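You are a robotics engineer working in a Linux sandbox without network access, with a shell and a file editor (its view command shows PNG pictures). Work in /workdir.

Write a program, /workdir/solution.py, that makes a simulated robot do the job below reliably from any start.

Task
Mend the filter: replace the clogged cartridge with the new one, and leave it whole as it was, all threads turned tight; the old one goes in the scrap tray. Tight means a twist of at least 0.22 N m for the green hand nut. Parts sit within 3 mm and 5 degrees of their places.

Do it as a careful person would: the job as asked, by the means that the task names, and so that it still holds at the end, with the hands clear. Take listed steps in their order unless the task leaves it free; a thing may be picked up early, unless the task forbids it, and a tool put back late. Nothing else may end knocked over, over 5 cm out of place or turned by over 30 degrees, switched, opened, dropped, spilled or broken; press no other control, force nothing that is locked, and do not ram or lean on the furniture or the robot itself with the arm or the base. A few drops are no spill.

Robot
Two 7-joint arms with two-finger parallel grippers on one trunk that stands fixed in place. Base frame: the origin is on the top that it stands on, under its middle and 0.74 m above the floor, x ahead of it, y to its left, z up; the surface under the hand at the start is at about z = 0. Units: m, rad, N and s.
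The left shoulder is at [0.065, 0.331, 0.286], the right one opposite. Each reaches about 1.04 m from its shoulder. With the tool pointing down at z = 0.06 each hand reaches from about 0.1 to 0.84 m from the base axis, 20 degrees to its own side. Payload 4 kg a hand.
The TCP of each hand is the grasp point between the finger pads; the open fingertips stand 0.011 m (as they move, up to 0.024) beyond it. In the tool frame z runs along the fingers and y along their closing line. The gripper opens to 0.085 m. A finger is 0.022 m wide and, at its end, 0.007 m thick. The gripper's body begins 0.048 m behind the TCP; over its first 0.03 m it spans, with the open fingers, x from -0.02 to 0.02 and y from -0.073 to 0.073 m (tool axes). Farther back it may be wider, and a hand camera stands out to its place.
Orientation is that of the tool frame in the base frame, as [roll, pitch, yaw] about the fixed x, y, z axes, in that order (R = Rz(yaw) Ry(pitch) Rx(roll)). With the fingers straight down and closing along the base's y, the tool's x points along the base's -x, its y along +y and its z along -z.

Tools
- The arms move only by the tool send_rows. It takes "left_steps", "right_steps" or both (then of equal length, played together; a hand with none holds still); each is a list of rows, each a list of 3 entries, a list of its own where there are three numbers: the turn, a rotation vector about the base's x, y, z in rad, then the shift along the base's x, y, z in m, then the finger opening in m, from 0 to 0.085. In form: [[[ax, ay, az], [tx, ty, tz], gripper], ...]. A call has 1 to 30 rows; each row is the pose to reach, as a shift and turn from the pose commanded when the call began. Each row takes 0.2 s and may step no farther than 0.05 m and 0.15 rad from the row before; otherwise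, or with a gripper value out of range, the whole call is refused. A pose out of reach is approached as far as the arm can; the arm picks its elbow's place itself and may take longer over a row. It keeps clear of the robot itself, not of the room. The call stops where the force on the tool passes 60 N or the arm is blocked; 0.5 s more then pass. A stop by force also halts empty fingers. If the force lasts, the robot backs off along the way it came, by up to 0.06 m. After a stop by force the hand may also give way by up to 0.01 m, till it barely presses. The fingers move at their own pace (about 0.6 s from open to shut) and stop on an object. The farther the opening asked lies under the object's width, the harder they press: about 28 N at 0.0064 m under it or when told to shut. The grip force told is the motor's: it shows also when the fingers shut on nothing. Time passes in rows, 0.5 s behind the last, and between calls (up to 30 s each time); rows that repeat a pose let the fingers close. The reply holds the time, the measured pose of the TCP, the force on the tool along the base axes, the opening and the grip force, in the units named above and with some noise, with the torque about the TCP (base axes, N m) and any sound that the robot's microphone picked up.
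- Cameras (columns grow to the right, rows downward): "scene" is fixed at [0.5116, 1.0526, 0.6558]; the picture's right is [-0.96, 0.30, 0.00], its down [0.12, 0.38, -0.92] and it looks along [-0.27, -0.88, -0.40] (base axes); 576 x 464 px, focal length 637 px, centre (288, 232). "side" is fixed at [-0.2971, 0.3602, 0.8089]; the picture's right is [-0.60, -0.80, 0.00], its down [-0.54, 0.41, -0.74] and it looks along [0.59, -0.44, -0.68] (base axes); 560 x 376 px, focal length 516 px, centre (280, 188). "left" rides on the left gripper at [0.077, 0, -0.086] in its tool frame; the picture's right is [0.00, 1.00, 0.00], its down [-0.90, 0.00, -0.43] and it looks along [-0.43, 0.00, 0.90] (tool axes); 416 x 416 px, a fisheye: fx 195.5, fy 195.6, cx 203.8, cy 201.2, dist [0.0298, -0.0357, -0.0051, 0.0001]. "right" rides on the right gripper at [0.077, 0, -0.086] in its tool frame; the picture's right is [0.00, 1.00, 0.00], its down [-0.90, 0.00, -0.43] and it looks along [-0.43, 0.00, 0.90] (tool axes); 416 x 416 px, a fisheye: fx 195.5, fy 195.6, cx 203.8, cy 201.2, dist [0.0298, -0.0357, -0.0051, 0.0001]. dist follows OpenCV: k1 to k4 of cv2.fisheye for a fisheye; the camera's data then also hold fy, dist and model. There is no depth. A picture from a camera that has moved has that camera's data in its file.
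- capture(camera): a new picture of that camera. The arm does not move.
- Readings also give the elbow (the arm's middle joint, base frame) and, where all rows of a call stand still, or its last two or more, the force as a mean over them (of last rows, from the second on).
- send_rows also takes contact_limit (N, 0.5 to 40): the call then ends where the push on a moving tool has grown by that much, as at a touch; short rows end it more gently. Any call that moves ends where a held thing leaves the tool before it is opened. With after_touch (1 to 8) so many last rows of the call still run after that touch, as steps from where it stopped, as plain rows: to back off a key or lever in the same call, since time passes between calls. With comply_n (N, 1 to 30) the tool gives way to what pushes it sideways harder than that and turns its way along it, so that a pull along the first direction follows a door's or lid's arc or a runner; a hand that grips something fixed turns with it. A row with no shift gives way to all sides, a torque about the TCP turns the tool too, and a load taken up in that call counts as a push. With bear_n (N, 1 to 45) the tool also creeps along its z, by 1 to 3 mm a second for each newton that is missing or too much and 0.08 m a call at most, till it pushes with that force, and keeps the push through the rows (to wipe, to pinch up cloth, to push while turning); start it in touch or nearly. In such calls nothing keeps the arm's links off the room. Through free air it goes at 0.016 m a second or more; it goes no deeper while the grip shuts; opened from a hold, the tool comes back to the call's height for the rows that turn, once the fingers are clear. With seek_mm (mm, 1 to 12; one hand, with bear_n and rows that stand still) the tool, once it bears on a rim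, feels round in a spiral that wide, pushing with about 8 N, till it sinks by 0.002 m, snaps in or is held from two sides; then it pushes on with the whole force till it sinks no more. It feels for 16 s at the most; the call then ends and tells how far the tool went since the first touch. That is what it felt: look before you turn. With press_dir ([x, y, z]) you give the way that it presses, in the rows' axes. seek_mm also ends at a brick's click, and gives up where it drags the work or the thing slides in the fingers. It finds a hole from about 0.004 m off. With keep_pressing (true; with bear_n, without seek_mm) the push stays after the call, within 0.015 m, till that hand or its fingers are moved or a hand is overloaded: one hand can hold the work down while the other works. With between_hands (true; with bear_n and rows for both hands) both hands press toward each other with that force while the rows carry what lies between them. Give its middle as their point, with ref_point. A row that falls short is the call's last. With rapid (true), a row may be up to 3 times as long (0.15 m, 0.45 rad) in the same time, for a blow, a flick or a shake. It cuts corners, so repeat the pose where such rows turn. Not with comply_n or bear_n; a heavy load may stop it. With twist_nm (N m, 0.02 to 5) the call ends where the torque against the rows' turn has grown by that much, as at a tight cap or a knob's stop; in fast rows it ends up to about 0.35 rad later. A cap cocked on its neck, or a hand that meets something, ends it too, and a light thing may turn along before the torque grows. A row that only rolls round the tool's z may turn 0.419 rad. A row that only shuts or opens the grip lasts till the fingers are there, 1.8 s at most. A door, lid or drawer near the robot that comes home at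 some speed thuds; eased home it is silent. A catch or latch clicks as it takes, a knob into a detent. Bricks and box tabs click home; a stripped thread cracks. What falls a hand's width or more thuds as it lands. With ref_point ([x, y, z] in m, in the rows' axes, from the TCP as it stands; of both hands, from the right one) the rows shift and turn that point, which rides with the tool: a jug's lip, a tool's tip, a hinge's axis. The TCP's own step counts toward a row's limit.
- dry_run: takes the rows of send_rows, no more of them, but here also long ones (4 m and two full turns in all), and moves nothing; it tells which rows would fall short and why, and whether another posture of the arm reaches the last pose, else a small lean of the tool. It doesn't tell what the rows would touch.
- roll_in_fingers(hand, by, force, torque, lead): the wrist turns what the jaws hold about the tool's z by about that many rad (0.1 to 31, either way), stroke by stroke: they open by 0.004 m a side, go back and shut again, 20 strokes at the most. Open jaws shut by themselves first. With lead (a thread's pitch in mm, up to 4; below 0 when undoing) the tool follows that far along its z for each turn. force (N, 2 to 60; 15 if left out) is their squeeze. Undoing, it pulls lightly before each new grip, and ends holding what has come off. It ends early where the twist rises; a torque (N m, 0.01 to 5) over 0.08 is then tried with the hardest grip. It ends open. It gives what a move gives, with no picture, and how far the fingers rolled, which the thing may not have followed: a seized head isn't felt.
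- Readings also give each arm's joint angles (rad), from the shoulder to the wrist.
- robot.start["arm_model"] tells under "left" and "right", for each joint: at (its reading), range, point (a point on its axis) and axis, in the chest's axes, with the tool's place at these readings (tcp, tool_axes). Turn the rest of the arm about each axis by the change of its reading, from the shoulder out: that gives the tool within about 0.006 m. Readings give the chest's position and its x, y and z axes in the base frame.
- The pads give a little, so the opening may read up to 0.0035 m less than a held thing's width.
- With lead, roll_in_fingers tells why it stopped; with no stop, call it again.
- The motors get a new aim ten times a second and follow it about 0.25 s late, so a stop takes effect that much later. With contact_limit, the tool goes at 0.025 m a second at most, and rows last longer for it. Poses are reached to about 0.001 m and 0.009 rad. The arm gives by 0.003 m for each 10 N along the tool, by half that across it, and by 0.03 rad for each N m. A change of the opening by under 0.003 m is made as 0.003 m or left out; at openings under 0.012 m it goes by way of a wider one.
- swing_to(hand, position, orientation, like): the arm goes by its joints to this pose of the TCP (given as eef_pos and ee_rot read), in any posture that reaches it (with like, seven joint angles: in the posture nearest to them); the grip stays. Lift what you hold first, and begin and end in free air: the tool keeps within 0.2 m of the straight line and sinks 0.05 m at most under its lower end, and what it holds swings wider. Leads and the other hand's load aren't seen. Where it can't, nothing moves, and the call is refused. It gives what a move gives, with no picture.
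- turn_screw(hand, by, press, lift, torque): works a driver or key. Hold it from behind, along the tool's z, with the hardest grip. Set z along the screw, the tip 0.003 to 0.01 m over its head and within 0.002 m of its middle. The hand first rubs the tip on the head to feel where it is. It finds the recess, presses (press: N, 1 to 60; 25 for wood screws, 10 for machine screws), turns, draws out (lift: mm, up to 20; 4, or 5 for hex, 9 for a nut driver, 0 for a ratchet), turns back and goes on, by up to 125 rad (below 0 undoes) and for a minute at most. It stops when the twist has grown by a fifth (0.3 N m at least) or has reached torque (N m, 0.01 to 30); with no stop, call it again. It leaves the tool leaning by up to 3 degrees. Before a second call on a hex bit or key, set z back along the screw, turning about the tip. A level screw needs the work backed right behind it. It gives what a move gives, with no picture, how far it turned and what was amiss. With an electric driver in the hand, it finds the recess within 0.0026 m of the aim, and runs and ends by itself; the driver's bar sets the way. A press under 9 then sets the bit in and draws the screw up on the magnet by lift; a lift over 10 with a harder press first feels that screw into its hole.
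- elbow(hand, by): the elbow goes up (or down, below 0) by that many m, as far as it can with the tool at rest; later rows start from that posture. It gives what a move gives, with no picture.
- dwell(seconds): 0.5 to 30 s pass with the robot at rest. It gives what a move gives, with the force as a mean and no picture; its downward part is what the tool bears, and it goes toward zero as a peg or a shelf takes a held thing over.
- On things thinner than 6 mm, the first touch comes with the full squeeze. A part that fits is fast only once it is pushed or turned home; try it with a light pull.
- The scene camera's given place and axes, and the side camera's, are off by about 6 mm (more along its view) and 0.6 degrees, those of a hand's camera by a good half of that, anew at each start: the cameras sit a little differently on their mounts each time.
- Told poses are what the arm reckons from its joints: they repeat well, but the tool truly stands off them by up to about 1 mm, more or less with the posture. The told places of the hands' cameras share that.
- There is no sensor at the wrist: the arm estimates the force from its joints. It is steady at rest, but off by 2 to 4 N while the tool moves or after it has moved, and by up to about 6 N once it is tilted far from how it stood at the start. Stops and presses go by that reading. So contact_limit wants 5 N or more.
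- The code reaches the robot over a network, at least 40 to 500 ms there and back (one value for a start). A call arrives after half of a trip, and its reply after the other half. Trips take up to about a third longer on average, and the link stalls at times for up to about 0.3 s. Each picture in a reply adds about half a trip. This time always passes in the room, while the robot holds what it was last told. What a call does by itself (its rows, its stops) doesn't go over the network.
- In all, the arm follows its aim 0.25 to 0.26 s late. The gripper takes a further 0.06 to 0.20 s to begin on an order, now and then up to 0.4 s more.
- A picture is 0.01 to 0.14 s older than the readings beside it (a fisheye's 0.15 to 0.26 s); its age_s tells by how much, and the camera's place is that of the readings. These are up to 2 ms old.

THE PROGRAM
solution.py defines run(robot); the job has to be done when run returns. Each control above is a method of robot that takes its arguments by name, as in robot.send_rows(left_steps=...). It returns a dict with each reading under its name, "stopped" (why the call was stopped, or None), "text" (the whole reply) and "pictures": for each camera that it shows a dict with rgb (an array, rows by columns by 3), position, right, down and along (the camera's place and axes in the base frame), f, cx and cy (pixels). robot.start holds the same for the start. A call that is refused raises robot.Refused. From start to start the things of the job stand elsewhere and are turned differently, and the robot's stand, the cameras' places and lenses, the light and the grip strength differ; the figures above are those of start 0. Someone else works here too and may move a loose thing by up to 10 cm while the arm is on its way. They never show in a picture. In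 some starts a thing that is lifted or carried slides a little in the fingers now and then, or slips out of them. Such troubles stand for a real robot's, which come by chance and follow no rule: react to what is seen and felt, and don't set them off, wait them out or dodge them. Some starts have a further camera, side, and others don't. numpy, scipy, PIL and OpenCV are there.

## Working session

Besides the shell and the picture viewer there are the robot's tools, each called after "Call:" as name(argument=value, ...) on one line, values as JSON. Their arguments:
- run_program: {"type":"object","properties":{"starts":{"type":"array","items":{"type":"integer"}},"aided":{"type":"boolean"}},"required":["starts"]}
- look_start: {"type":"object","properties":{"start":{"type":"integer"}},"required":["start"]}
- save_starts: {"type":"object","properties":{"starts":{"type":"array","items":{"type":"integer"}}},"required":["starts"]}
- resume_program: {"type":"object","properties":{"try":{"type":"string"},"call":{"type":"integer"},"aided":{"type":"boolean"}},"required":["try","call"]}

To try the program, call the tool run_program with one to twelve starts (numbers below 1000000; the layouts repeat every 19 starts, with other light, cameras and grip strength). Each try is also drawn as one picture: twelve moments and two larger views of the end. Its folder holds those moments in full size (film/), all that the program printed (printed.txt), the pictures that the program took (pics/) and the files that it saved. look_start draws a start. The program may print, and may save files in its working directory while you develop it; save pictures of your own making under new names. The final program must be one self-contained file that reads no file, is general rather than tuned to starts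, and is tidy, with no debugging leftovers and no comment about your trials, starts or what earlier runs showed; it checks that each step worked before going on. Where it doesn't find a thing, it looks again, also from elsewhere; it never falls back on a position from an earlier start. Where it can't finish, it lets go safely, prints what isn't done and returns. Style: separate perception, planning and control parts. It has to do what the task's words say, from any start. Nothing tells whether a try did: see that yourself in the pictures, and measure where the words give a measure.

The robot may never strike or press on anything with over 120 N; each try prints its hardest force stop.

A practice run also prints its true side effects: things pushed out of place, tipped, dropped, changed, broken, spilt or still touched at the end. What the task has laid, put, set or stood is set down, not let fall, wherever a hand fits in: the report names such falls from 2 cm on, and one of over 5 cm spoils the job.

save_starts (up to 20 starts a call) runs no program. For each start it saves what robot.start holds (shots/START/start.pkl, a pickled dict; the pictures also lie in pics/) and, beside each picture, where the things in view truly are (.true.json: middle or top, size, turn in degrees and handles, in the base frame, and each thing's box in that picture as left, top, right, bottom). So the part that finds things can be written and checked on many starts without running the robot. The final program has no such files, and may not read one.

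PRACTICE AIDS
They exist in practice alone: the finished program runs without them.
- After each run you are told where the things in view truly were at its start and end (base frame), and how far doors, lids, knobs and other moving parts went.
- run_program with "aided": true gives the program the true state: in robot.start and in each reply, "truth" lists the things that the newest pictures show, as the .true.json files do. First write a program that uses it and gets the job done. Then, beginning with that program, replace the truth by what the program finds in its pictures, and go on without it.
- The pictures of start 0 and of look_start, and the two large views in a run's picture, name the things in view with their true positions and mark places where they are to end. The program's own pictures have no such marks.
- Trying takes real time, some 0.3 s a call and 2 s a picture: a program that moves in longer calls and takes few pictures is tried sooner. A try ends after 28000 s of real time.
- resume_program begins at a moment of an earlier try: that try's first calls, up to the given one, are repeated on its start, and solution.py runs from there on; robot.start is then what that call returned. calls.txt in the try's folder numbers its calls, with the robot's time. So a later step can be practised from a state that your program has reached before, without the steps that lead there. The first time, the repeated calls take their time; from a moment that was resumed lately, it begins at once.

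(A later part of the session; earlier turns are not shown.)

```bash
cd /workdir && cat src/c_perception.py
```

```text
# ---------------------------------------------------------------------------------------------
# Perception
# ---------------------------------------------------------------------------------------------

class View:
    """A picture of a hand camera, as channels that are high on things of one colour."""

    def __init__(self, picture, mount):
        self.picture = picture
        self.set_mount(mount)
        rgb = picture["rgb"].astype(np.float32)
        plain = rgb[(rgb.mean(2) > 40) & (rgb.mean(2) < 220)]
        if len(plain):
            rgb /= np.median(plain / plain.mean(1, keepdims=True), axis=0)
        red, green, blue = rgb.transpose(2, 0, 1)
        grey = rgb.mean(2)
        self.channels = {
            "light": np.log(grey + 20),
            "pale": np.log(red + 60),
            "green": np.minimum(green - red, 2 * (green - blue)) / (grey + 30),
            "blue": np.minimum(blue - red, 4 * (blue - green) + 20) / (grey + 30),
            "red": (red - np.maximum(green, blue)) / (grey + 30),
            "brown": np.minimum(red - blue, 2 * (green - blue)) / (grey + 30),
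        }

    def set_mount(self, mount):
        """Correct the camera's told place by a shift and a turn, both in its own axes."""
        axes = np.stack([self.picture[key] for key in ("right", "down", "along")], axis=1)
        self.eye = np.asarray(self.picture["position"], float) + axes @ mount[:3]
        self.axes = axes @ Rotation.from_rotvec(mount[3:]).as_matrix()

    def project(self, points):
        lens = self.picture
        x, y, z = np.moveaxis((points - self.eye) @ self.axes, -1, 0)
        off = np.hypot(x, y) + 1e-9
        angle = np.arctan2(off, z)
        bent = angle * np.polyval([*lens["dist"][::-1], 1.0], angle ** 2)
        scale = np.where(angle < 1.03, bent, 9.0) / off
        return np.stack([lens["cx"] + lens["f"] * scale * x, lens["cy"] + lens["fy"] * scale * y], -1)

    def sample(self, channel, points):
        """The channel where these points show; NaN outside the picture."""
        u, v = np.moveaxis(self.project(points), -1, 0)
        return ndimage.map_coordinates(self.channels[channel], [v, u], order=1, cval=np.nan)

    def clear_of_fingers(self, points):
        _, down, along = np.moveaxis((points - self.eye) @ self.axes, -1, 0)
        return down < 0.12 * along

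    def pixel_at(self, point):
        return np.linalg.norm(point - self.eye) / self.picture["f"]


@dataclass
class Outline:
    """A level contour across which a channel falls, along the normals. With a depth, it is the
    top of a prism whose sides have the same colour."""
    points: np.ndarray
    normals: np.ndarray
    channel: str
    depth: float = 0.0

    def turned(self, angle):
        turn = Rotation.from_rotvec(UP * angle).as_matrix()
        return replace(self, points=self.points @ turn.T, normals=self.normals @ turn.T)

    def __add__(self, other):
        return replace(self, points=np.r_[self.points, other.points],
                       normals=np.r_[self.normals, other.normals])


def circle(radius, channel, count=36, hole=False, depth=0.0):
    normals = np.array([level(a) for a in np.linspace(0, 2 * math.pi, count, endpoint=False)])
    return Outline(radius * normals, -normals if hole else normals, channel, depth)


def rectangle(length, width, channel, depth=0.0):
    points, normals = [], []
    for turn, (ahead, across, count) in enumerate([(length, width, 6), (width, length, 10)] * 2):
        normal, side = level(turn * math.pi / 2), level((turn + 1) * math.pi / 2)
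        for step in np.linspace(-1, 1, count) * (across / 2 - 0.006):
            points.append(normal * ahead / 2 + side * step)
            normals.append(normal)
    return Outline(np.array(points), np.array(normals), channel, depth)


def grid_about(centre, count, cell):
    steps = np.arange(-count, count + 1) * cell
    x, y = np.meshgrid(steps, steps, indexing="ij")
    return np.stack([x, y, 0 * x], -1) + centre


def match(views, outline, centre, half, band, headings=(0.0,), least=0.45):
    """Where, within half of the centre and at its height, the views show the outline to within
    the band: a list of (share of the outline that shows, place, heading), best first."""
    cell = band / 2.5
    count = math.ceil(half / cell)
    pad = math.ceil((np.linalg.norm(outline.points, axis=1).max() + band) / cell) + 1
    size = 2 * count + 1
    shares = np.zeros((len(views), len(headings), size, size), np.float32)
    for view, share in zip(views, shares):
        plans = np.array([view.sample(outline.channel, grid_about(centre - UP * drop, count + pad, cell))
                          for drop in {0.0, outline.depth}])

        def shifted(offset):
            i, j = np.round(offset[:2] / cell).astype(int) + pad
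            return plans[:, i:i + size, j:j + size]

        for heading, total in zip(headings, share):
            turned = outline.turned(heading)
            for point, normal in zip(turned.points, turned.normals):
                fall = np.nan_to_num(shifted(point - band * normal) - shifted(point + band * normal))
                total += np.clip(fall.max(0) / 0.2, -1, 1) / len(turned.points)
    shares = np.sort(shares, axis=0)[-2:].mean(0)
    shares = ndimage.gaussian_filter(shares, (0, 1, 1), mode="nearest")
    best, grid = shares.max(0), grid_about(centre, count, cell)
    tops = (best == ndimage.maximum_filter(best, 2 * round(0.015 / cell) + 1)) & (best > least)
    found = [(float(best[i, j]), grid[i, j], headings[shares[:, i, j].argmax()])
             for i, j in np.argwhere(tops)]
    return sorted(found, key=lambda entry: -entry[0])


def fit_outline(view, outline, centre, heading, reach):
    """Slide the outline onto the picture's edges, to a fraction of a pixel.
    Gives its place and heading, or None where the edges don't bear it out."""
    centre, pixel, swell = centre.copy(), view.pixel_at(centre), 0.0
    for span in (reach, 0.6 * reach, 0.6 * reach):
        turned = outline.turned(heading)
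        facing = np.sum(turned.normals * (view.eye - centre - turned.points), axis=1) > 0
        points = centre + turned.points - np.outer(facing, UP * outline.depth)
        offsets = np.linspace(-span, span, 41) + swell
        profiles = view.sample(outline.channel, points[:, None] + offsets[:, None] * turned.normals[:, None])
        falls = np.nan_to_num(-ndimage.gaussian_filter1d(profiles, 14 * pixel / span, axis=1, order=1,
                                                         mode="nearest"))
        steepest = falls.max(1)
        weights = np.clip(falls - 0.6 * steepest[:, None], 0, None) + 1e-12
        edges = weights @ offsets / weights.sum(1)
        sharpness = np.clip(steepest * 20 * pixel / span / 0.04, 0, 1)
        system = np.c_[turned.normals[:, :2], np.cross(turned.points, turned.normals)[:, 2],
                       np.ones(len(edges))]
        trust = sharpness
        for _ in range(8):
            change = np.linalg.lstsq(system * trust[:, None], edges * trust, rcond=1e-6)[0]
            misfit = (edges - system @ change) / pixel
            trust = sharpness / np.hypot(1, misfit / 0.4)
        centre[:2] += change[:2]
        heading, swell = heading + change[2], change[3]
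    agreeing = np.mean((abs(misfit) < 0.7) & (sharpness > 0.5))
    log("      fit", outline.channel, "agree %.2f swell %.1f px %.2f" % (agreeing, swell * 1000, pixel * 1000))  # dbg
    return (centre, heading) if agreeing > 0.5 and abs(swell) < 0.001 + 0.8 * pixel else None


def top_outline(part):
    """The outline by which the top of an upright part is measured."""
    shape = part.shape
    if shape is NUT:
        return circle(CAP_RADIUS, "pale")
    if shape is YOKE:
        return rectangle(shape.length, 2 * shape.radius, "blue", depth=shape.height)
    if shape is BELL:
        return circle(shape.radius, "light", 48)
    return circle(shape.radius, "light") + circle(BORE_RADIUS, "light", 24, hole=True)


def colour_agrees(view, part):
    """Tell the two cartridges apart, and a nut from any other pale spot."""
    if part.shape not in (NUT, CARTRIDGE):
        return True
    ring = part.centre + UP * part.half_height + circle(0.0115, part.colour).points
    if part.shape is NUT:
        return np.mean(view.sample("green", ring) > 0.03) > 0.6
    return (np.median(view.sample("brown", ring)) > 0.15) == (part.colour == "brown")


def measure(view, part, half=0.015):
    """The upright part as this view shows it, close to where it is thought to be, or None."""
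    outline = top_outline(part)
    headings = [part.heading + turn for turn in ((-0.2, -0.1, 0, 0.1, 0.2) if part.shape.length else (0,))]
    top = part.centre + UP * part.half_height
    for share, place, heading in match([view], outline, top, half, 0.0035, headings)[:2]:
        log("      match", part.name, round(share, 2), (place * 1000).round(1))  # dbg
        fitted = fit_outline(view, outline, place, heading, 0.004)
        if fitted:
            seen = part.resting(at_height(fitted[0], part.foot), fitted[1])
            if colour_agrees(view, seen):
                return seen
    return None


def find_studs(view):
    """The tops of two nuts that stand on a blue yoke, or None."""
    knob = circle(NUT.radius, "green", 24)
    knobs = [place for _, place, _ in match([view], knob, at_height(view.eye, NUT_TOP - 0.008), 0.3, 0.007)]
    for first, second in itertools.combinations(knobs, 2):
        line = at_height(first, NUT.seat) + np.linspace(0.25, 0.75, 15)[:, None] * (second - first)
        if abs(apart(first, second) - STUD_SPACING) < 0.015 and np.mean(view.sample("blue", line) > 0.15) > 0.3:
            return np.array(sorted([at_height(first, NUT_TOP), at_height(second, NUT_TOP)], key=lambda p: p[1]))
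    return None


def calibrate(views, studs):
    """From views of both nuts, find how the camera sits on the hand and where the studs are.
    Gives (mount, studs), or None where the views don't agree."""
    sightings = []
    for view, (index, stud) in itertools.product(views, enumerate(studs)):
        nut = measure(view, Part("nut", NUT, "green", stud - UP * NUT.height / 2), 0.016)
        if nut:
            sightings.append((view, index, view.project(at_height(nut.centre, NUT_TOP))))
    if len(sightings) < 8:
        return None

    def places(values):
        return np.c_[values[6:].reshape(2, 2), [NUT_TOP, NUT_TOP]]

    def misfits(values):
        for view in views:
            view.set_mount(values[:6])
        tops = places(values)
        pixels = np.concatenate([view.project(tops[index]) - pixel for view, index, pixel in sightings])
        return np.r_[pixels / 0.4, values[:3] / 0.006, values[3:6] / 0.01,
                     (apart(*tops) - STUD_SPACING) / 0.0003]

    best = least_squares(misfits, np.r_[np.zeros(6), studs[:, :2].ravel()], x_scale=0.001, loss="soft_l1").x
    return (best[:6], places(best)) if np.median(abs(misfits(best))) < 1.0 else None


def find_tray(views, near, half):
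    outline = rectangle(TRAY_SIDE, TRAY_SIDE, "red", depth=TRAY_RIM)
    found = match(views, outline, at_height(near, TRAY_RIM), half, 0.012, np.radians(range(0, 90, 6)), 0.5)
    return Tray(at_height(found[0][1], 0.0), found[0][2]) if found else None


class TableMap:
    """The table seen from above. It is dark; what is bright in all views hides it or is no table."""

    CELL = 0.005

    def __init__(self, views, centre):
        self.grid = grid_about(at_height(centre, 0.0), 130, self.CELL)
        self.distance = np.linalg.norm(self.grid - self.grid[130, 130], axis=-1)
        plans = []
        for view in views:
            plan = np.where(view.clear_of_fingers(self.grid), view.sample("light", self.grid), np.nan)
            plans.append(plan - np.nanpercentile(plan[self.distance < 0.25], 25))
        darkest = np.nan_to_num(np.fmin.reduce(plans), nan=9.0)
        self.brightness = ndimage.median_filter(darkest, 3)
        self.room = ndimage.distance_transform_edt(self.brightness < 0.3) * self.CELL
        blobs, _ = ndimage.label(ndimage.binary_opening(self.brightness > 0.6, iterations=2)
                                 & (self.distance > 0.1))
        large = (np.bincount(blobs.ravel()) > 0.01 / self.CELL ** 2)[blobs] & (blobs > 0)
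        depth = ndimage.distance_transform_edt(~large) * self.CELL
        foreign = ndimage.distance_transform_edt(depth < 0.04) * self.CELL > 0.04
        self.foreign_depth = ndimage.distance_transform_edt(foreign | large) * self.CELL

    def lookup(self, layer, point):
        i, j = np.clip(np.round((point - self.grid[0, 0])[:2] / self.CELL), 0, len(layer) - 1).astype(int)
        return layer[i, j]
```

```bash
cd /workdir && cat exp9.py; cat data.py t1.py tile.py
```

```text
import math, time, pickle
from dataclasses import dataclass, replace
import numpy as np
from scipy.spatial.transform import Rotation
SH={'left':np.array([0.06,0.33,0.286]),'right':np.array([0.06,-0.33,0.286])}
LOG=open('log.txt','w',buffering=1)
import builtins
def print(*a): builtins.print(*a,file=LOG)
def wrap(a): return (a+math.pi)%(2*math.pi)-math.pi
def mid(side,p): return math.atan2(p[1]-SH[side][1],p[0]-SH[side][0])+math.pi
@dataclass
class Pose:
    pos: np.ndarray
    yaw: float
    lean: float=0.0
    @property
    def rot(s): return Rotation.from_euler('ZY',[s.yaw,s.lean]).as_matrix()@np.diag([-1.,1,-1])
    def at(s,z): return Pose(np.array([s.pos[0],s.pos[1],z]),s.yaw,s.lean)
def between(a,b,step,turn=0.14):
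    n=max(1,math.ceil(np.linalg.norm(b.pos-a.pos)/step),math.ceil(math.hypot(b.yaw-a.yaw,b.lean-a.lean)/turn))
    return [Pose(a.pos+(b.pos-a.pos)*t,a.yaw+(b.yaw-a.yaw)*t,a.lean+(b.lean-a.lean)*t) for t in np.arange(1,n+1)/n]
class Arm:
    def __init__(s,robot,side):
        s.r=robot; s.side=side; s.read(robot.start); s.g=0.085
    def read(s,r):
        k=s.side; s.last=r
        s.pos=np.array(r[k+'_eef_pos']); s.rot=Rotation.from_euler('xyz',r[k+'_ee_rot']).as_matrix(); s.gap=r[k+'_finger_gap']
        s.f=np.array(r[k+'_ft_force']); s.q=r[k+'_joint angles']; s.elbow=np.array(r[k+'_elbow']); s.gf=r[k+'_gripper_force']
    @property
    def pose(s):
        yaw=math.atan2(-s.rot[0,1],s.rot[1,1]); z=s.rot[:,2]
        lean=math.atan2(-(z[0]*math.cos(yaw)+z[1]*math.sin(yaw)),-z[2])
        near=mid(s.side,s.pos)+(s.q[6] if s.side=='right' else -s.q[6])
        return Pose(s.pos.copy(),near+wrap(yaw-near),lean)
    def P(s,p,yaw,lean=0):
        m=mid(s.side,p); return Pose(np.array(p,float),m+wrap(yaw-m),lean)
    def rows(s,poses,p0,R0):
        return [[Rotation.from_matrix(q.rot@R0.T).as_rotvec().tolist(),(q.pos-p0).tolist(),s.g] for q in poses]
    def go(s,*way,g=None,step=0.04,hold=0,tag='',**kw):
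        if g is not None: s.g=g
        poses=[]; a=s.pose
        for b in way: poses+=between(a,b,step); a=b
        poses+=[a]*hold; p0,R0=s.pos,s.rot
        for i in range(0,len(poses),20):
            ch=poses[i:i+20]
            r=s.r.send_rows(**{s.side+'_steps':s.rows(ch,p0,R0)},**kw); s.read(r); p0,R0=ch[-1].pos,ch[-1].rot
            if r['stopped'] or np.linalg.norm(s.pos-p0)>0.01:
                s.say(tag+' STOP'); 
                if 'contact_limit' not in kw: print(r['text'][:600])
                return False
        s.say(tag); return True
    def grip(s,g,n=2):
        s.g=g; s.read(s.r.send_rows(**{s.side+'_steps':[[[0,0,0],[0,0,0],g]]*n}))
    def can(s,*way):
        poses=[]; a=s.pose
        for b in way: poses+=between(a,b,0.3,1.0); a=b
        s.txt=s.r.dry_run(**{s.side+'_steps':s.rows(poses,s.pos,s.rot)})['text']; return 'every row is in reach' in s.txt
    def say(s,tag):
        c=[t for t in s.last.get('truth',[]) if t['name']=='new cartridge']
        rel=(np.round(s.rot.T@(np.array(c[0]['centre'])-s.pos)*1000,1),c[0]['centre'],c[0]['yaw'],c[0]['tilt']) if c else None
        p=s.pose
        print(tag,s.side,'t',s.last['clock'],s.pos.round(4),round(math.degrees(p.yaw),1),round(math.degrees(p.lean),1),'gap',s.gap,s.gf,'F',s.f,'q7',s.q[6],'elb',s.elbow.round(2),rel,s.last['stopped'])
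    def swing(s,inward,q2,q4,q6,tag):
        sg=1 if s.side=='left' else -1
        h=-sg*inward; t=np.cumsum([q2,q4,q6]); L=np.array([0.4208,0.3143,0.31])
        r=L@np.sin(t); p=SH[s.side]+[r*math.cos(h),r*math.sin(h),L@np.cos(t)]
        R=Pose(p,h+math.pi,math.pi-t[2]).rot
        r=s.r.swing_to(hand=s.side,position=p.tolist(),orientation=Rotation.from_matrix(R).as_euler('xyz').tolist(),like=[inward,q2,0,q4,0,q6,0]); s.read(r); s.say(tag); print(s.q,r['text'][-300:])
    def park(s):
        p=s.pose
        if p.pos[2]<0.33: s.go(p.at(0.33))
        s.swing(0.05,-0.1,0.6,1.65,'park')
    def unpark(s): s.swing(0.45,0.05,1.25,math.pi-1.3,'unpark')
def truth(r,name): return [t for t in r['truth'] if t['name']==name]
def run(robot):
    t0=time.time()
    A={k:Arm(robot,k) for k in SH}
    F=np.array(truth(robot.start,'clamp yoke')[0]['centre'][:2]); C=np.array(truth(robot.start,'new cartridge')[0]['centre'][:2])
    far=max(A,key=lambda k:np.linalg.norm(SH[k][:2]-C)); near=[k for k in A if k!=far][0]
    A[far].park(); A[near].unpark()
    log=[]
    for k in (near,far):
        a=A[k]; sg=1 if k=='left' else -1
        if k==far: A[near].park(); a.unpark()
        def view(nadir,z,yaw,off=0.077):
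            p=np.array([nadir[0]+off*math.cos(yaw),nadir[1]+off*math.sin(yaw),z])
            if a.go(a.P(p,yaw),hold=2,tag='view'):
                log.append((k,robot.capture(camera=k)['pictures'][k],a.pos,a.rot))
        view([0.26,F[1]],0.36,math.pi)
        view([0.24,F[1]-sg*0.2],0.36,math.pi)
        m=mid(k,F)
        a.go(a.P([*F,0.36],m+2.3*sg))
        for d in (2.3,0.8,-0.8,-2.3): view(F,0.225,m+d*sg,0.03)
        view(F,0.34,m-2.0*sg,0.03)
    pickle.dump((log,robot.start['truth']),open('survey.pkl','wb'))
    a=A[far]
    for i in range(10):
        c=truth(a.last,'new cartridge')
        if not c: robot.capture(camera='scene'); a.grip(a.g); c=truth(a.last,'new cartridge')
        C=np.array(c[0]['centre'][:2])
        if c[0]['tilt']>5: print('toppled'); break
        m=mid(far,C)
        for d in (0.8,-0.8,0,1.6,-1.6,2.3,-2.3):
            g=a.P([*C,0.085],m+d)
            if np.linalg.norm(g.pos[:2]-0.1*np.array([math.cos(g.yaw),math.sin(g.yaw)])-F)>0.11 and a.can(a.pose.at(0.3),g.at(0.3),g): break
            print(d,a.txt)
        else: print('no reach'); break
        a.go(a.pose.at(0.3),g.at(0.3),g.at(0.15),g=0.06,hold=2,tag='hover')
        if i==0: robot.capture(camera=far); a.grip(a.g)
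        c=truth(a.last,'new cartridge')
        if c and np.linalg.norm(np.array(c[0]['centre'][:2])-C)>0.003: print('MOVED'); continue
        a.go(g,step=0.02,hold=1,tag='down')
        c=truth(a.last,'new cartridge')
        if c and np.linalg.norm(np.array(c[0]['centre'][:2])-C)>0.003: print('MOVED late'); continue
        if i==0: robot.capture(camera=far)
        a.grip(0.03,3); a.say('shut')
        if i==0: robot.capture(camera=far)
        top=a.P([*F,0.29],g.yaw)
        ok=True
        for tag,w in (('lift',g.at(0.12)),('lift',g.at(0.29)),('carry',top),('back',g.at(0.29)),('low',g.at(0.11))):
            if not a.go(w,step=0.03,hold=1,tag=tag) or a.gap<0.035: ok=False; break
        if not ok:
            print('LOST'); a.grip(0.06,10); robot.capture(camera=far); robot.capture(camera='scene'); a.grip(0.06); a.say('after'); continue
        if i==4: robot.capture(camera=far)
        a.go(g.at(0.078),step=0.003,contact_limit=6,tag='set')
        a.grip(0.06); a.go(g.at(0.17),tag='off')
    print('real',time.time()-t0)
import pickle,glob,re
def surveys():
    out={}
    for f in sorted(glob.glob('/workdir/runs/01[01]_start*/survey.pkl')):
        s=int(re.search(r'start(\d+)',f).group(1)); out[s]=pickle.load(open(f,'rb'))
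    return out
src=''.join(open(f'/workdir/src/{f}.py').read() for f in ('a_head','b_shapes','c_perception'))
def log(*a): pass
exec(src)
from data import *
import time
def prep(s,logs,t):
    V=[View(p,np.zeros(6)) for k,p,_,_ in logs]; cal={}
    for o in (0,7):
        W=V[o:o+7]; r=calibrate(W[:1]+W[2:],find_studs(W[0])); cal[logs[o][0]]=r
        for v in W: v.set_mount(r[0])
    return V,cal
if __name__=='__main__':
    ims=[]
    for s,(logs,t) in surveys().items():
        t0=time.time()
        V,cal=prep(s,logs,t); F=cal['left'][1].mean(0)
        W=[V[i] for i in (0,1,6,7,8,13)]
        t1=time.time(); M=TableMap(W,F); t2=time.time()
        tray=find_tray([V[i] for i in (0,1,7,8)],F,0.35); t3=time.time()
        c=Part('new',CARTRIDGE,'light',np.zeros(3))
        f=match([V[i] for i in (0,1,7,8)],top_outline(c),at_height(F,0.096),0.35,0.005,least=0.3); t4=time.time()
        T={x['name']:x for x in t}
        tc=np.array(T['new cartridge']['centre']); tt=T['scrap tray']; tt=np.array(tt.get('centre',tt.get('top')))
        print(s,'tray err',None if tray is None else ((tray.centre-tt)[:2]*1000).round(),'cart',[(round(a,2),int(apart(p,tc)*1000)) for a,p,_ in f[:3]],np.round(np.diff([t0,t1,t2,t3,t4]),1))
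        im=np.stack([np.clip(M.brightness*150+80,0,255)]*3,-1).astype(np.uint8)
        im[M.room>0.05,1]+=60; im[M.foreign_depth>0,2]=255; im[M.foreign_depth>0,0]=100; im[M.foreign_depth>0.04,1]=60
        im=cv2.resize(np.ascontiguousarray(im[::-1,::-1][30:220]),None,fx=1.45,fy=1.45); cv2.putText(im,str(s),(4,16),0,0.6,(0,0,0),2); ims.append(im)
    cv2.imwrite('v/a.png',np.vstack([np.hstack(ims[i:i+5]) for i in range(0,20,5)]))
import sys,cv2,numpy as np,os
# tile.py out cols height files...
out=sys.argv[1]; cols=int(sys.argv[2]); h=int(sys.argv[3]); ims=[]
for f in sys.argv[4:]:
    crop=None
    if ':' in f: f,c=f.split(':'); crop=list(map(int,c.split(',')))
    im=cv2.imread(f)
    if crop: im=im[crop[1]:crop[3],crop[0]:crop[2]]
    im=cv2.resize(im,(int(im.shape[1]*h/im.shape[0]),h),interpolation=cv2.INTER_CUBIC if h>im.shape[0] else cv2.INTER_AREA)
    cv2.putText(im,os.path.basename(f)[:-4],(4,16),0,0.5,(0,255,255),1); ims.append(im)
rows=[np.hstack(ims[i:i+cols]) for i in range(0,len(ims),cols)]
W=max(r.shape[1] for r in rows)
cv2.imwrite(out,np.vstack([np.pad(r,((0,0),(0,W-r.shape[1]),(0,0))) for r in rows]))
```

View /workdir/start0/pics/000_scene.png

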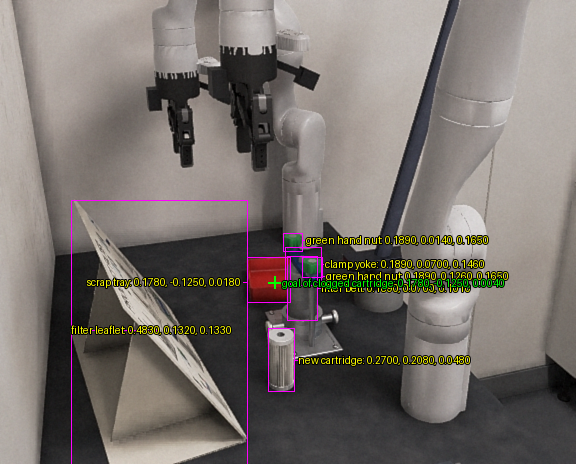

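```bash
cd /workdir && ls runs runs/006_start0 runs/006_start0/pics runs/007_start0/pics | head -120; cat exp5.py exp6.py lib0.py; cat shots/0/pics/*scene.true.json | head -80
```

```text
runs:
002_start0
003_start0
004_start0
005_start0
006_start0
007_start0
008_start0
009_start0
010_start19
010_start20
010_start21
010_start22
010_start23
010_start24
010_start25
010_start26
010_start27
010_start28
010_start29
010_start30
011_start31
011_start32
011_start33
011_start34
011_start35
011_start36
011_start37
011_start46

runs/006_start0:
calls.txt
film
film.png
pics
printed.txt
solution.py

runs/006_start0/pics:
055_right.json
055_right.png
075_left.json
075_left.png
082_left.json
082_left.png
085_left.json
085_left.png
138_left.json
138_left.png
140_left.json
140_left.png
142_left.json
142_left.png
144_left.json
144_left.png
146_scene.json
146_scene.png
147_side.json
147_side.png
153_left.json
153_left.png
156_left.json
156_left.png
159_left.json
159_left.png
161_left.json
161_left.png
164_left.json
164_left.png
165_scene.json
165_scene.png
166_side.json
166_side.png
172_left.json
172_left.png
174_left.json
174_left.png
176_left.json
176_left.png
178_left.json
178_left.png
184_left.json
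184_left.png
185_scene.json
185_scene.png
186_side.json
186_side.png
192_left.json
192_left.png
194_left.json
194_left.png
196_left.json
196_left.png
198_scene.json
198_scene.png
199_side.json
199_side.png

runs/007_start0/pics:
207_left.json
207_left.png
212_left.json
212_left.png
216_left.json
216_left.png
231_left.json
231_left.png
233_left.json
233_left.png
235_left.json
235_left.png
241_left.json
241_left.png
265_left.json
265_left.png
271_left.json
271_left.png
286_left.json
286_left.png
295_left.json
def probe(h,xy,ztop,zend,offs,tag):
    for o in offs:
        p=np.array(xy)+np.array(o)/1000
        h.go([*p,ztop],say=False)
        h.go([*p,zend],step=0.005,contact_limit=6,say=False)
        print(tag,o,'z',h.mp[2],'dxy',((h.mp[:2]-xy)*1000).round(1),h.f,bool(h.last['stopped']),h.last['clock'])
        if o is not offs[-1]: h.go([*h.p[:2],ztop],say=False,step=0.02)
def run(robot):
    L=H(robot,'left'); L.g=0.06; L.R=D(90)
    cap=lambda c='left': robot.capture(camera=c)
    C=(0.189,0.07)
    turn_to(L,90,0)
    L.go([0.27,0.208,0.22]); L.go([0.27,0.208,0.14]); cap()
    turn_to(L,0,-30)
    L.go([0.27,0.208,0.085],step=0.02); L.go(g=0.03,hold=1); cap()
    L.go([0.27,0.208,0.27]); turn_to(L,-30,90); L.go([*C,0.27]); r=cap(); print(tr(r,'new'))
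    probe(L,C,0.175,0.118,[(4,0),(0,3),(2,0),(0,0)],'cart')
    L.go(g=0.06,hold=1); L.go([*C,0.21]); r=cap(); print(tr(r,'new'))
    L.go([0.299,-0.231,0.21],g=0.075); cap(); L.go([0.299,-0.231,0.16]); cap(); L.go([0.299,-0.231,0.088],step=0.02); L.go(g=0.045,hold=1)
    L.go([0.299,-0.231,0.27]); L.go([*C,0.27]); r=cap(); print(tr(r,'bell'))
    probe(L,C,0.235,0.21,[(7,0),(0,5),(3,0)],'bell top')
    L.go([*C,0.155])
    probe(L,C,0.155,0.12,[(4,0),(0,3),(2,0),(0,0)],'bell')
    L.go(g=0.075,hold=1); L.go([*C,0.21]); r=cap(); print(tr(r,'bell'))
    L.go([0.331,-0.08,0.21],g=0.045); L.go([0.331,-0.08,0.026],step=0.03); L.go(g=0.018,hold=1)
    L.go([0.331,-0.08,0.21]); L.go([*C,0.21]); r=cap(); print(tr(r,'yoke'))
    probe(L,C,0.195,0.16,[(3,0),(0,2),(1,0),(0,0)],'yoke')
    L.go(g=0.045,hold=1); L.go([*C,0.22]); r=cap(); print(tr(r,'yoke'))
    L.go([0.32,0.039,0.22],g=0.05); turn_to(L,90,120); L.go([0.32,0.039,0.029],step=0.03); L.go(g=0.025,hold=1)
    L.go([0.32,0.039,0.22]); turn_to(L,120,270); L.go([0.189,0.014,0.22]); r=cap(); print(tr(r,'nut'))
    probe(L,(0.189,0.014),0.205,0.18,[(4,0),(0,3),(2,0),(0,1),(0,0)],'nut')
    r=cap(); print(tr(r,'nut'))
    L.go(hold=1)
def probe(h,xy,ztop,zend,offs,tag):
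    for o in offs:
        p=np.array(xy)+np.array(o)/1000
        h.go([*p,ztop],say=False)
        h.go([*p,zend],step=0.005,contact_limit=6,say=False)
        print(tag,o,'z',h.mp[2],'dxy',((h.mp[:2]-xy)*1000).round(1),h.f,bool(h.last['stopped']),h.last['clock'],tr(h.last,'nut')[:1])
        if o is not offs[-1]: h.go([*h.p[:2],ztop],say=False,step=0.02)
def run(robot):
    L=H(robot,'left'); L.g=0.025; L.R=D(-92)
    cap=lambda c='left': robot.capture(camera=c)
    N=np.array([0.189,0.126])
    L.go([*N,0.21]); cap()
    probe(L,N,0.205,0.18,[(6,0),(4,0),(0,3),(2,0),(0,-1),(0,0)],'nut')
    L.R=D(-92)
    z=L.mp[2]
    for i in range(3):
        L.go([*N,z-0.0015],say=False)
        roll(L,-5.236/3,twist_nm=0.3); print(tr(L.last,'nut')[:1])
        L.go([*N,L.mp[2]+0.003],hold=2); z=min(z,L.mp[2])
    for i in range(10):
        z=L.mp[2]
        L.go([*N,z-0.0005],say=False)
        roll(L,5.236,g=0.045,pre=1)
        r=roll(L,-5.236,g=0.025,pre=1,twist_nm=0.25); print(tr(L.last,'nut')[:1])
        if r['stopped']: break
    cap()
    L.go(hold=3); print(tr(L.last,'nut')[:1])
    roll(L,0.1); L.go(hold=3); print(tr(L.last,'nut')[:1])
    for i in range(8):
        roll(L,-0.04,say=False); L.go(hold=3); print(tr(L.last,'nut')[:1])
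        if abs(L.t[2])>0.7: break
    L.go(g=0.045,hold=3); print(tr(L.last,'nut')[:1])
import numpy as np, time, math
from scipy.spatial.transform import Rotation as Rot
def Rdown(yaw):
    # yaw=0: camera towards -x
    return Rot.from_euler('z',yaw).as_matrix()@np.diag([-1.,1,-1])
class H:
    def __init__(s,robot,side):
        s.r=robot; s.side=side; s.upd(robot.start); s.p=s.mp.copy(); s.R=s.mR.copy(); s.g=min(0.085,s.gap)
    def upd(s,r):
        s.last=r
        k=s.side
        if k+'_eef_pos' in r:
            s.mp=np.array(r[k+'_eef_pos']); s.mR=Rot.from_euler('xyz',r[k+'_ee_rot']).as_matrix(); s.gap=r[k+'_finger_gap']
            s.f=np.array(r[k+'_ft_force']); s.t=np.array(r[k+'_torque']); s.q=r[k+'_joint angles']
    def rows(s,p,R,g,step=0.04,astep=0.14,n=None):
        d=np.array(p)-s.p; rv=Rot.from_matrix(R@s.R.T).as_rotvec()
        n=n or max(1,math.ceil(np.linalg.norm(d)/step),math.ceil(np.linalg.norm(rv)/astep))
        return [[(rv*i/n).tolist(),(d*i/n).tolist(),g] for i in range(1,n+1)]
    def go(s,p=None,R=None,g=None,step=0.04,hold=0,say=True,**kw):
        p=s.p if p is None else np.array(p,float); R=s.R if R is None else R; g=s.g if g is None else g
        rows=s.rows(p,R,g,step); rows+= [rows[-1]]*hold
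        r=s.r.send_rows(**{s.side+'_steps':rows},**kw); s.upd(r); s.g=g
        if r['stopped'] or 'bear_n' in kw or 'comply_n' in kw: s.p=s.mp.copy(); s.R=s.mR.copy()
        elif np.linalg.norm(s.mp-p)>0.008: s.say('SHORT'); print(r['text']); raise RuntimeError('short')
        else: s.p=p.copy(); s.R=R.copy()
        if say: s.say('go')
        return r
    def sync(s,r):
        s.upd(r); s.p=s.mp.copy(); s.R=s.mR.copy()
    def say(s,tag=''):
        print(tag,s.side,'t',s.last.get('clock'),'p',s.mp.round(4),'yaw',round(math.degrees(math.atan2(-s.mR[1,0],-s.mR[0,0])),1),'gap',s.gap,'gf',s.last.get(s.side+'_gripper_force'),'F',s.f,'T',s.t,'q',s.q,'stop',s.last.get('stopped'))
    def dry(s,p,R):
        rows=s.rows(p,R,s.g,1,1)
        return s.r.dry_run(**{s.side+'_steps':rows})
def tr(r,name):
    return [(t['centre'],t['yaw'],t['tilt']) for t in r.get('truth',[]) if name in t['name'] and 'centre' in t]
def roll(h,ang,g=None,step=0.41,pre=0,post=None,say=True,**kw):
    g=h.g if g is None else g
    n=math.ceil(abs(ang)/step)
    rows=[[[0,0,0],[0,0,0],g]]*pre+[[[0,0,ang*i/n],[0,0,0],g] for i in range(1,n+1)]
    if post is not None: rows+=[[[0,0,ang],[0,0,0],post]]; g=post
    r=h.r.send_rows(**{h.side+'_steps':rows},**kw); h.upd(r); h.g=g
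    if r['stopped']: h.R=h.mR.copy()
    else: h.R=Rot.from_euler('z',ang).as_matrix()@h.R
    if say: h.say('roll')
    return r
def unscrew(robot,h,xy):
    h.go([*xy,0.21],Rdown(math.radians(-30)),g=0.05)
    h.go([*xy,0.181],step=0.01)
    tot=0
    for i in range(10):
        z=0.181+min(tot,6.4*6.283)/6.283*0.00125
        roll(h,5.2,g=0.025,pre=1); tot+=5.2
        h.go([*xy,z+0.005],hold=2)
        if h.f[2]>-5: break
        h.go([*xy,z+0.001],say=False)
        roll(h,-5.2,g=0.045,pre=1)
    print('turns',tot/6.283)

def D(a): return Rdown(math.radians(a))
def turn_to(h,yaw_now,yaw):
    roll(h,math.radians(yaw-yaw_now)); h.R=D(yaw)
def setdown(h,xy,z,g):
    h.go([*xy,h.p[2]])
    h.go([*xy,z+0.008])
    h.go([*xy,z-0.006],step=0.002,contact_limit=6)
    h.go(g=g,hold=1)
{"time_s": 0.0, "things": [{"name": "new cartridge", "centre": [0.27, 0.208, 0.048], "size": [0.042, 0.04, 0.096], "yaw": 124.0, "tilt": 0, "foot_top_z": [0.0, 0.096], "box": [268, 328, 294, 391]}, {"name": "filter bell", "centre": [0.189, 0.07, 0.101], "size": [0.056, 0.055, 0.121], "yaw": -90.0, "tilt": 0, "foot_top_z": [0.04, 0.161], "box": [287, 256, 317, 320]}, {"name": "clamp yoke", "centre": [0.189, 0.07, 0.146], "size": [0.14, 0.026, 0.012], "yaw": -90.0, "tilt": 0, "foot_top_z": [0.14, 0.152], "box": [285, 247, 321, 285]}, {"name": "green hand nut", "centre": [0.189, 0.126, 0.165], "size": [0.035, 0.031, 0.026], "yaw": -90.0, "tilt": 0, "foot_top_z": [0.152, 0.178], "box": [302, 257, 322, 277]}, {"name": "green hand nut", "centre": [0.189, 0.014, 0.165], "size": [0.035, 0.031, 0.026], "yaw": -90.0, "tilt": 0, "foot_top_z": [0.152, 0.178], "box": [283, 233, 302, 251]}, {"name": "scrap tray", "top": [0.178, -0.125, 0.004], "size": [0.132, 0.122], "yaw": 79.0}, {"name": "filter leaflet",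 "centre": [0.483, 0.132, 0.133], "size": [0.42, 0.193, 0.265], "yaw": -82.0, "tilt": 0, "foot_top_z": [0.0, 0.265], "box": [71, 200, 247, 464]}, {"name": "scrap tray", "centre": [0.178, -0.125, 0.018], "size": [0.14, 0.13, 0.035], "yaw": -101.0, "tilt": 0, "foot_top_z": [0.0, 0.035], "box": [247, 257, 290, 302]}]}
```

```bash
cd /workdir && python tile.py v/a.png 5 330 runs/006_start0/pics/{138,140,142,144,153,156,159,161,164,172,174,176,178,184,192,194,196}_left.png runs/007_start0/pics/{207,212,216}_left.png && ls runs/007_start0/pics | grep png && python tile.py v/b.png 5 330 $(ls runs/007_start0/pics/*left.png | tail -n +4)
```

```text
207_left.png
212_left.png
216_left.png
231_left.png
233_left.png
235_left.png
241_left.png
265_left.png
271_left.png
286_left.png
295_left.png
310_left.png
```

View /workdir/v/a.png

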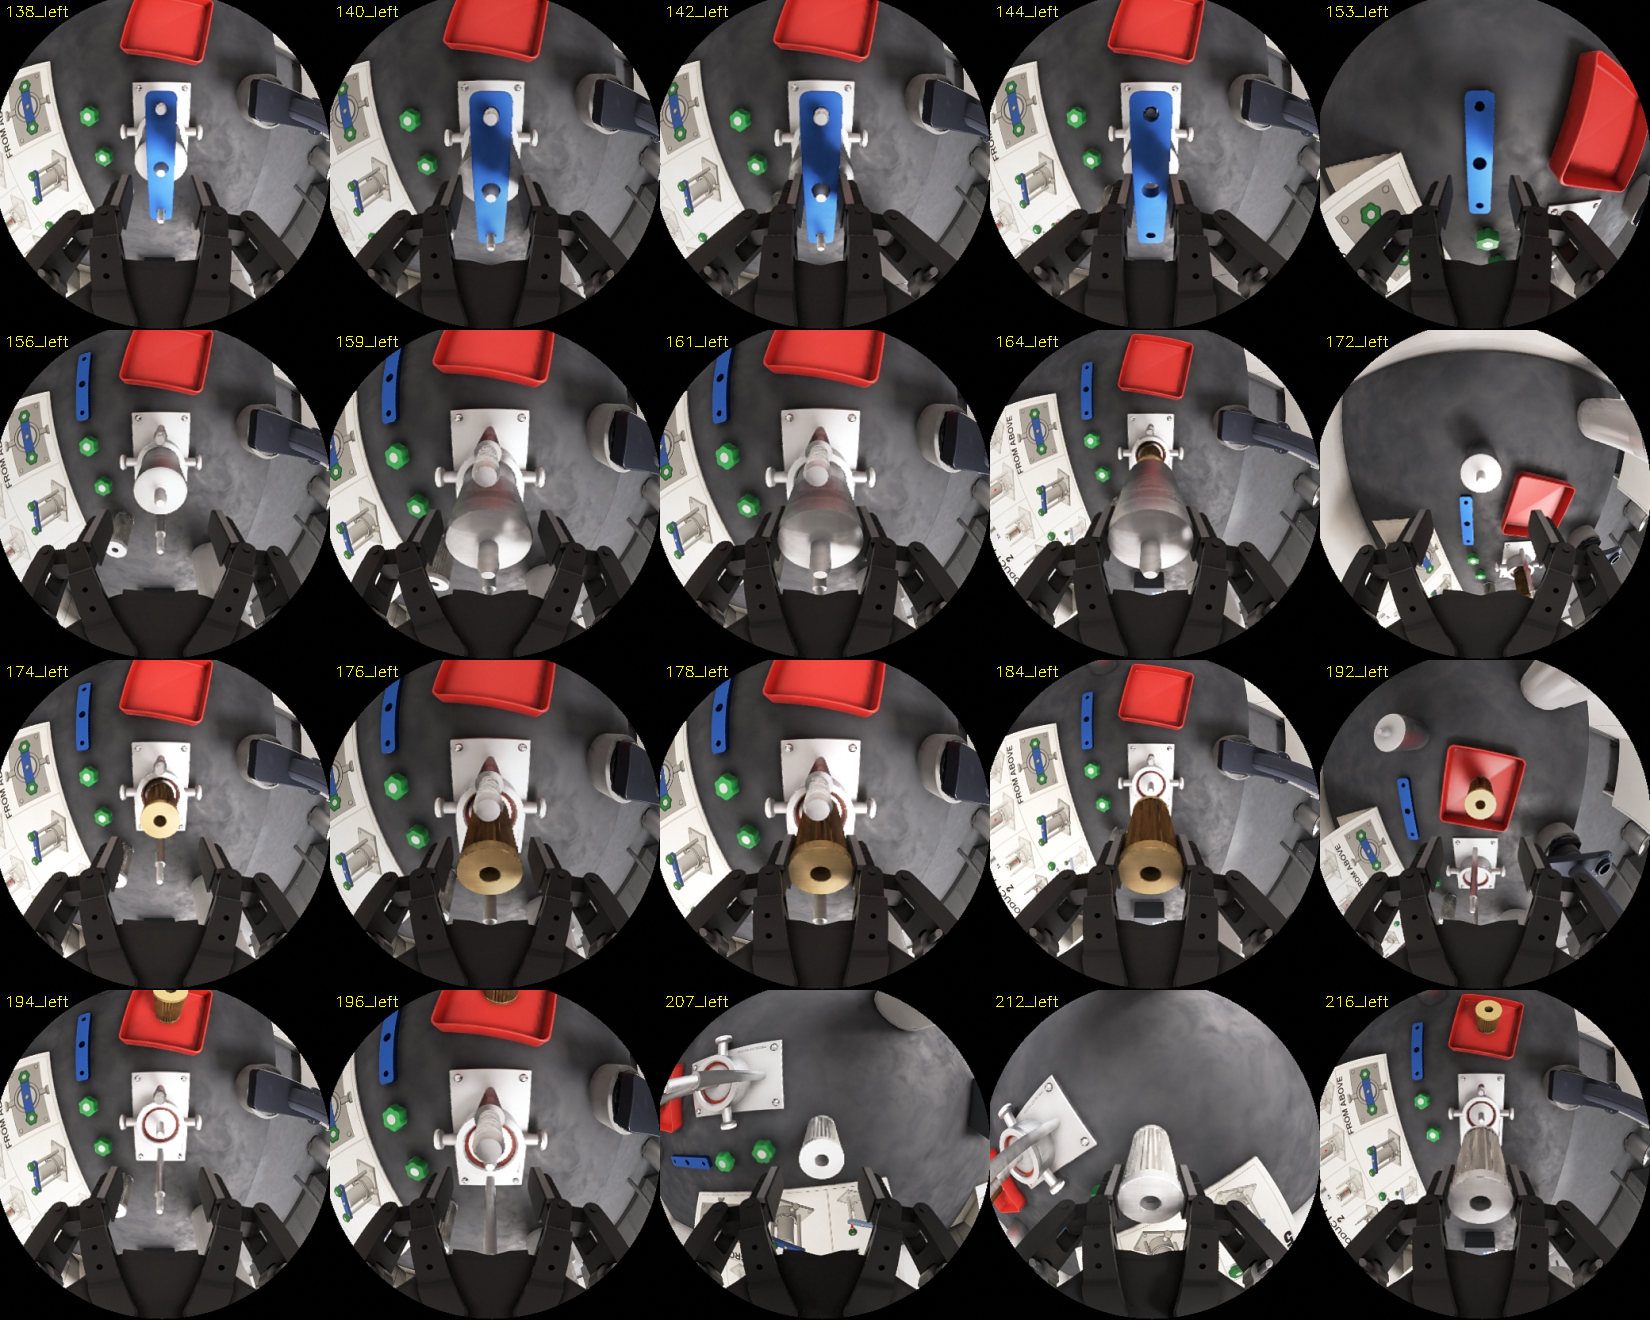

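View /workdir/v/b.png

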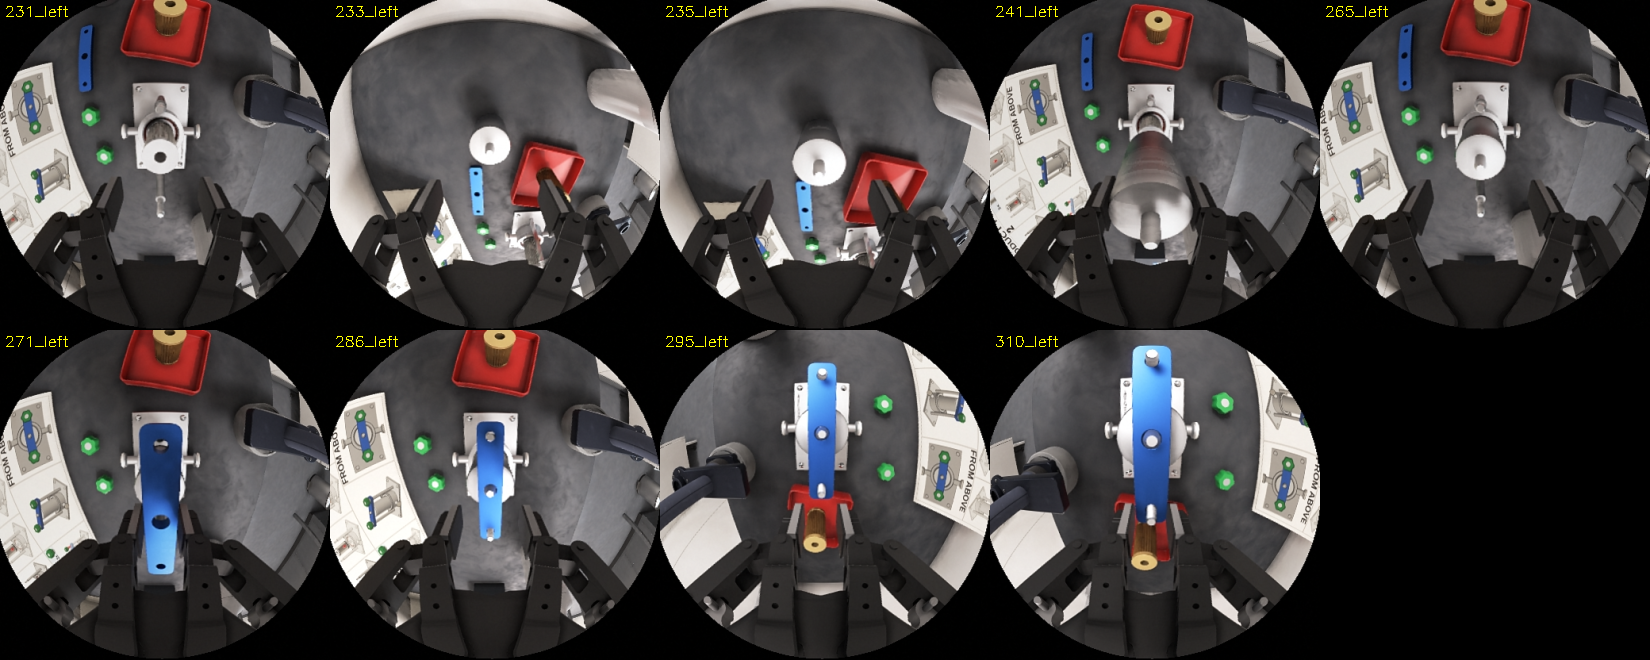

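```bash
cd /workdir && ls -t v | head -40; ls runs/002_start0/pics runs/003_start0/pics | grep png | head -30; python t1.py
```

```text
b.png
a.png
t.png
z.png
m4.png
m3.png
m2.png
m1.png
m0.png
000_left.png
000_right.png
000_scene.png
000_side.png
020_left.png
022_left.png
024_left.png
025_scene.png
026_side.png
028_left.png
029_scene.png
030_side.png
032_left.png
033_scene.png
034_side.png
000_left.png
000_right.png
000_scene.png
000_side.png
006_left.png
008_left.png
011_left.png
014_left.png
017_left.png
020_left.png
023_left.png
026_left.png
029_left.png
030_scene.png
031_side.png
19 tray err [ 1. -1.] cart [(1.0, 1), (0.57, 274), (0.51, 162)] [1.7 0.1 1.2 0.7]
20 tray err [-6. -4.] cart [(1.0, 0), (0.57, 283), (0.52, 138)] [1.7 0.2 1.  0.6]
21 tray err [1. 0.] cart [(1.0, 0), (0.67, 116), (0.66, 203)] [1.6 0.2 1.3 0.6]
22 tray err [1. 2.] cart [(1.0, 2), (0.55, 128), (0.53, 114)] [1.6 0.2 1.2 0.6]
23 tray err [-5. -4.] cart [(1.0, 0), (0.52, 256), (0.52, 162)] [1.5 0.2 1.3 0.6]
24 tray err [ 3. -2.] cart [(1.0, 2), (0.58, 231), (0.54, 248)] [1.6 0.2 1.3 0.8]
25 tray err [-3. -4.] cart [(1.0, 1), (0.54, 136), (0.53, 284)] [1.4 0.2 1.2 0.6]
26 tray err [ 3. -1.] cart [(1.0, 0), (0.54, 230), (0.52, 212)] [1.6 0.1 1.2 0.7]
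27 tray err [-2.  4.] cart [(1.0, 1), (0.65, 255), (0.6, 348)] [1.8 0.2 1.2 0.6]
28 tray err [-3. -1.] cart [(1.0, 0), (0.52, 170), (0.51, 305)] [1.6 0.2 1.3 0.6]
29 tray err [5. 0.] cart [(1.0, 0), (0.55, 334), (0.52, 248)] [1.4 0.2 1.2 0.7]
30 tray err [-1. -5.] cart [(0.99, 1), (0.66, 96), (0.62, 75)] [1.6 0.2 1.4 0.6]
31 tray err [-0. -2.] cart [(1.0, 0), (0.72, 114), (0.67, 211)] [1.4 0.2 1.4 0.5]
32 tray err [ 1. -2.] cart [(1.0, 1), (0.58, 119), (0.51, 289)] [1.1 0.2 1.2 0.7]
33 tray err [ 3. -3.] cart [(1.0, 2), (0.57, 202), (0.5, 245)] [1.6 0.2 1.3 0.8]
34 tray err [ 2. -5.] cart [(1.0, 2), (0.54, 292), (0.53, 213)] [1.6 0.2 1.4 0.7]
35 tray err [-0. -4.] cart [(1.0, 1), (0.58, 152), (0.55, 213)] [1.4 0.1 1.  0.7]
36 tray err [-1.  1.] cart [(1.0, 2), (0.69, 204), (0.64, 309)] [1.6 0.2 1.2 0.6]
37 tray err [2. 2.] cart [(1.0, 0), (0.52, 186), (0.51, 189)] [1.5 0.2 1.3 0.7]
46 tray err [-4.  3.] cart [(1.0, 0), (0.63, 257), (0.62, 349)] [1.7 0.2 1.2 0.7]
```

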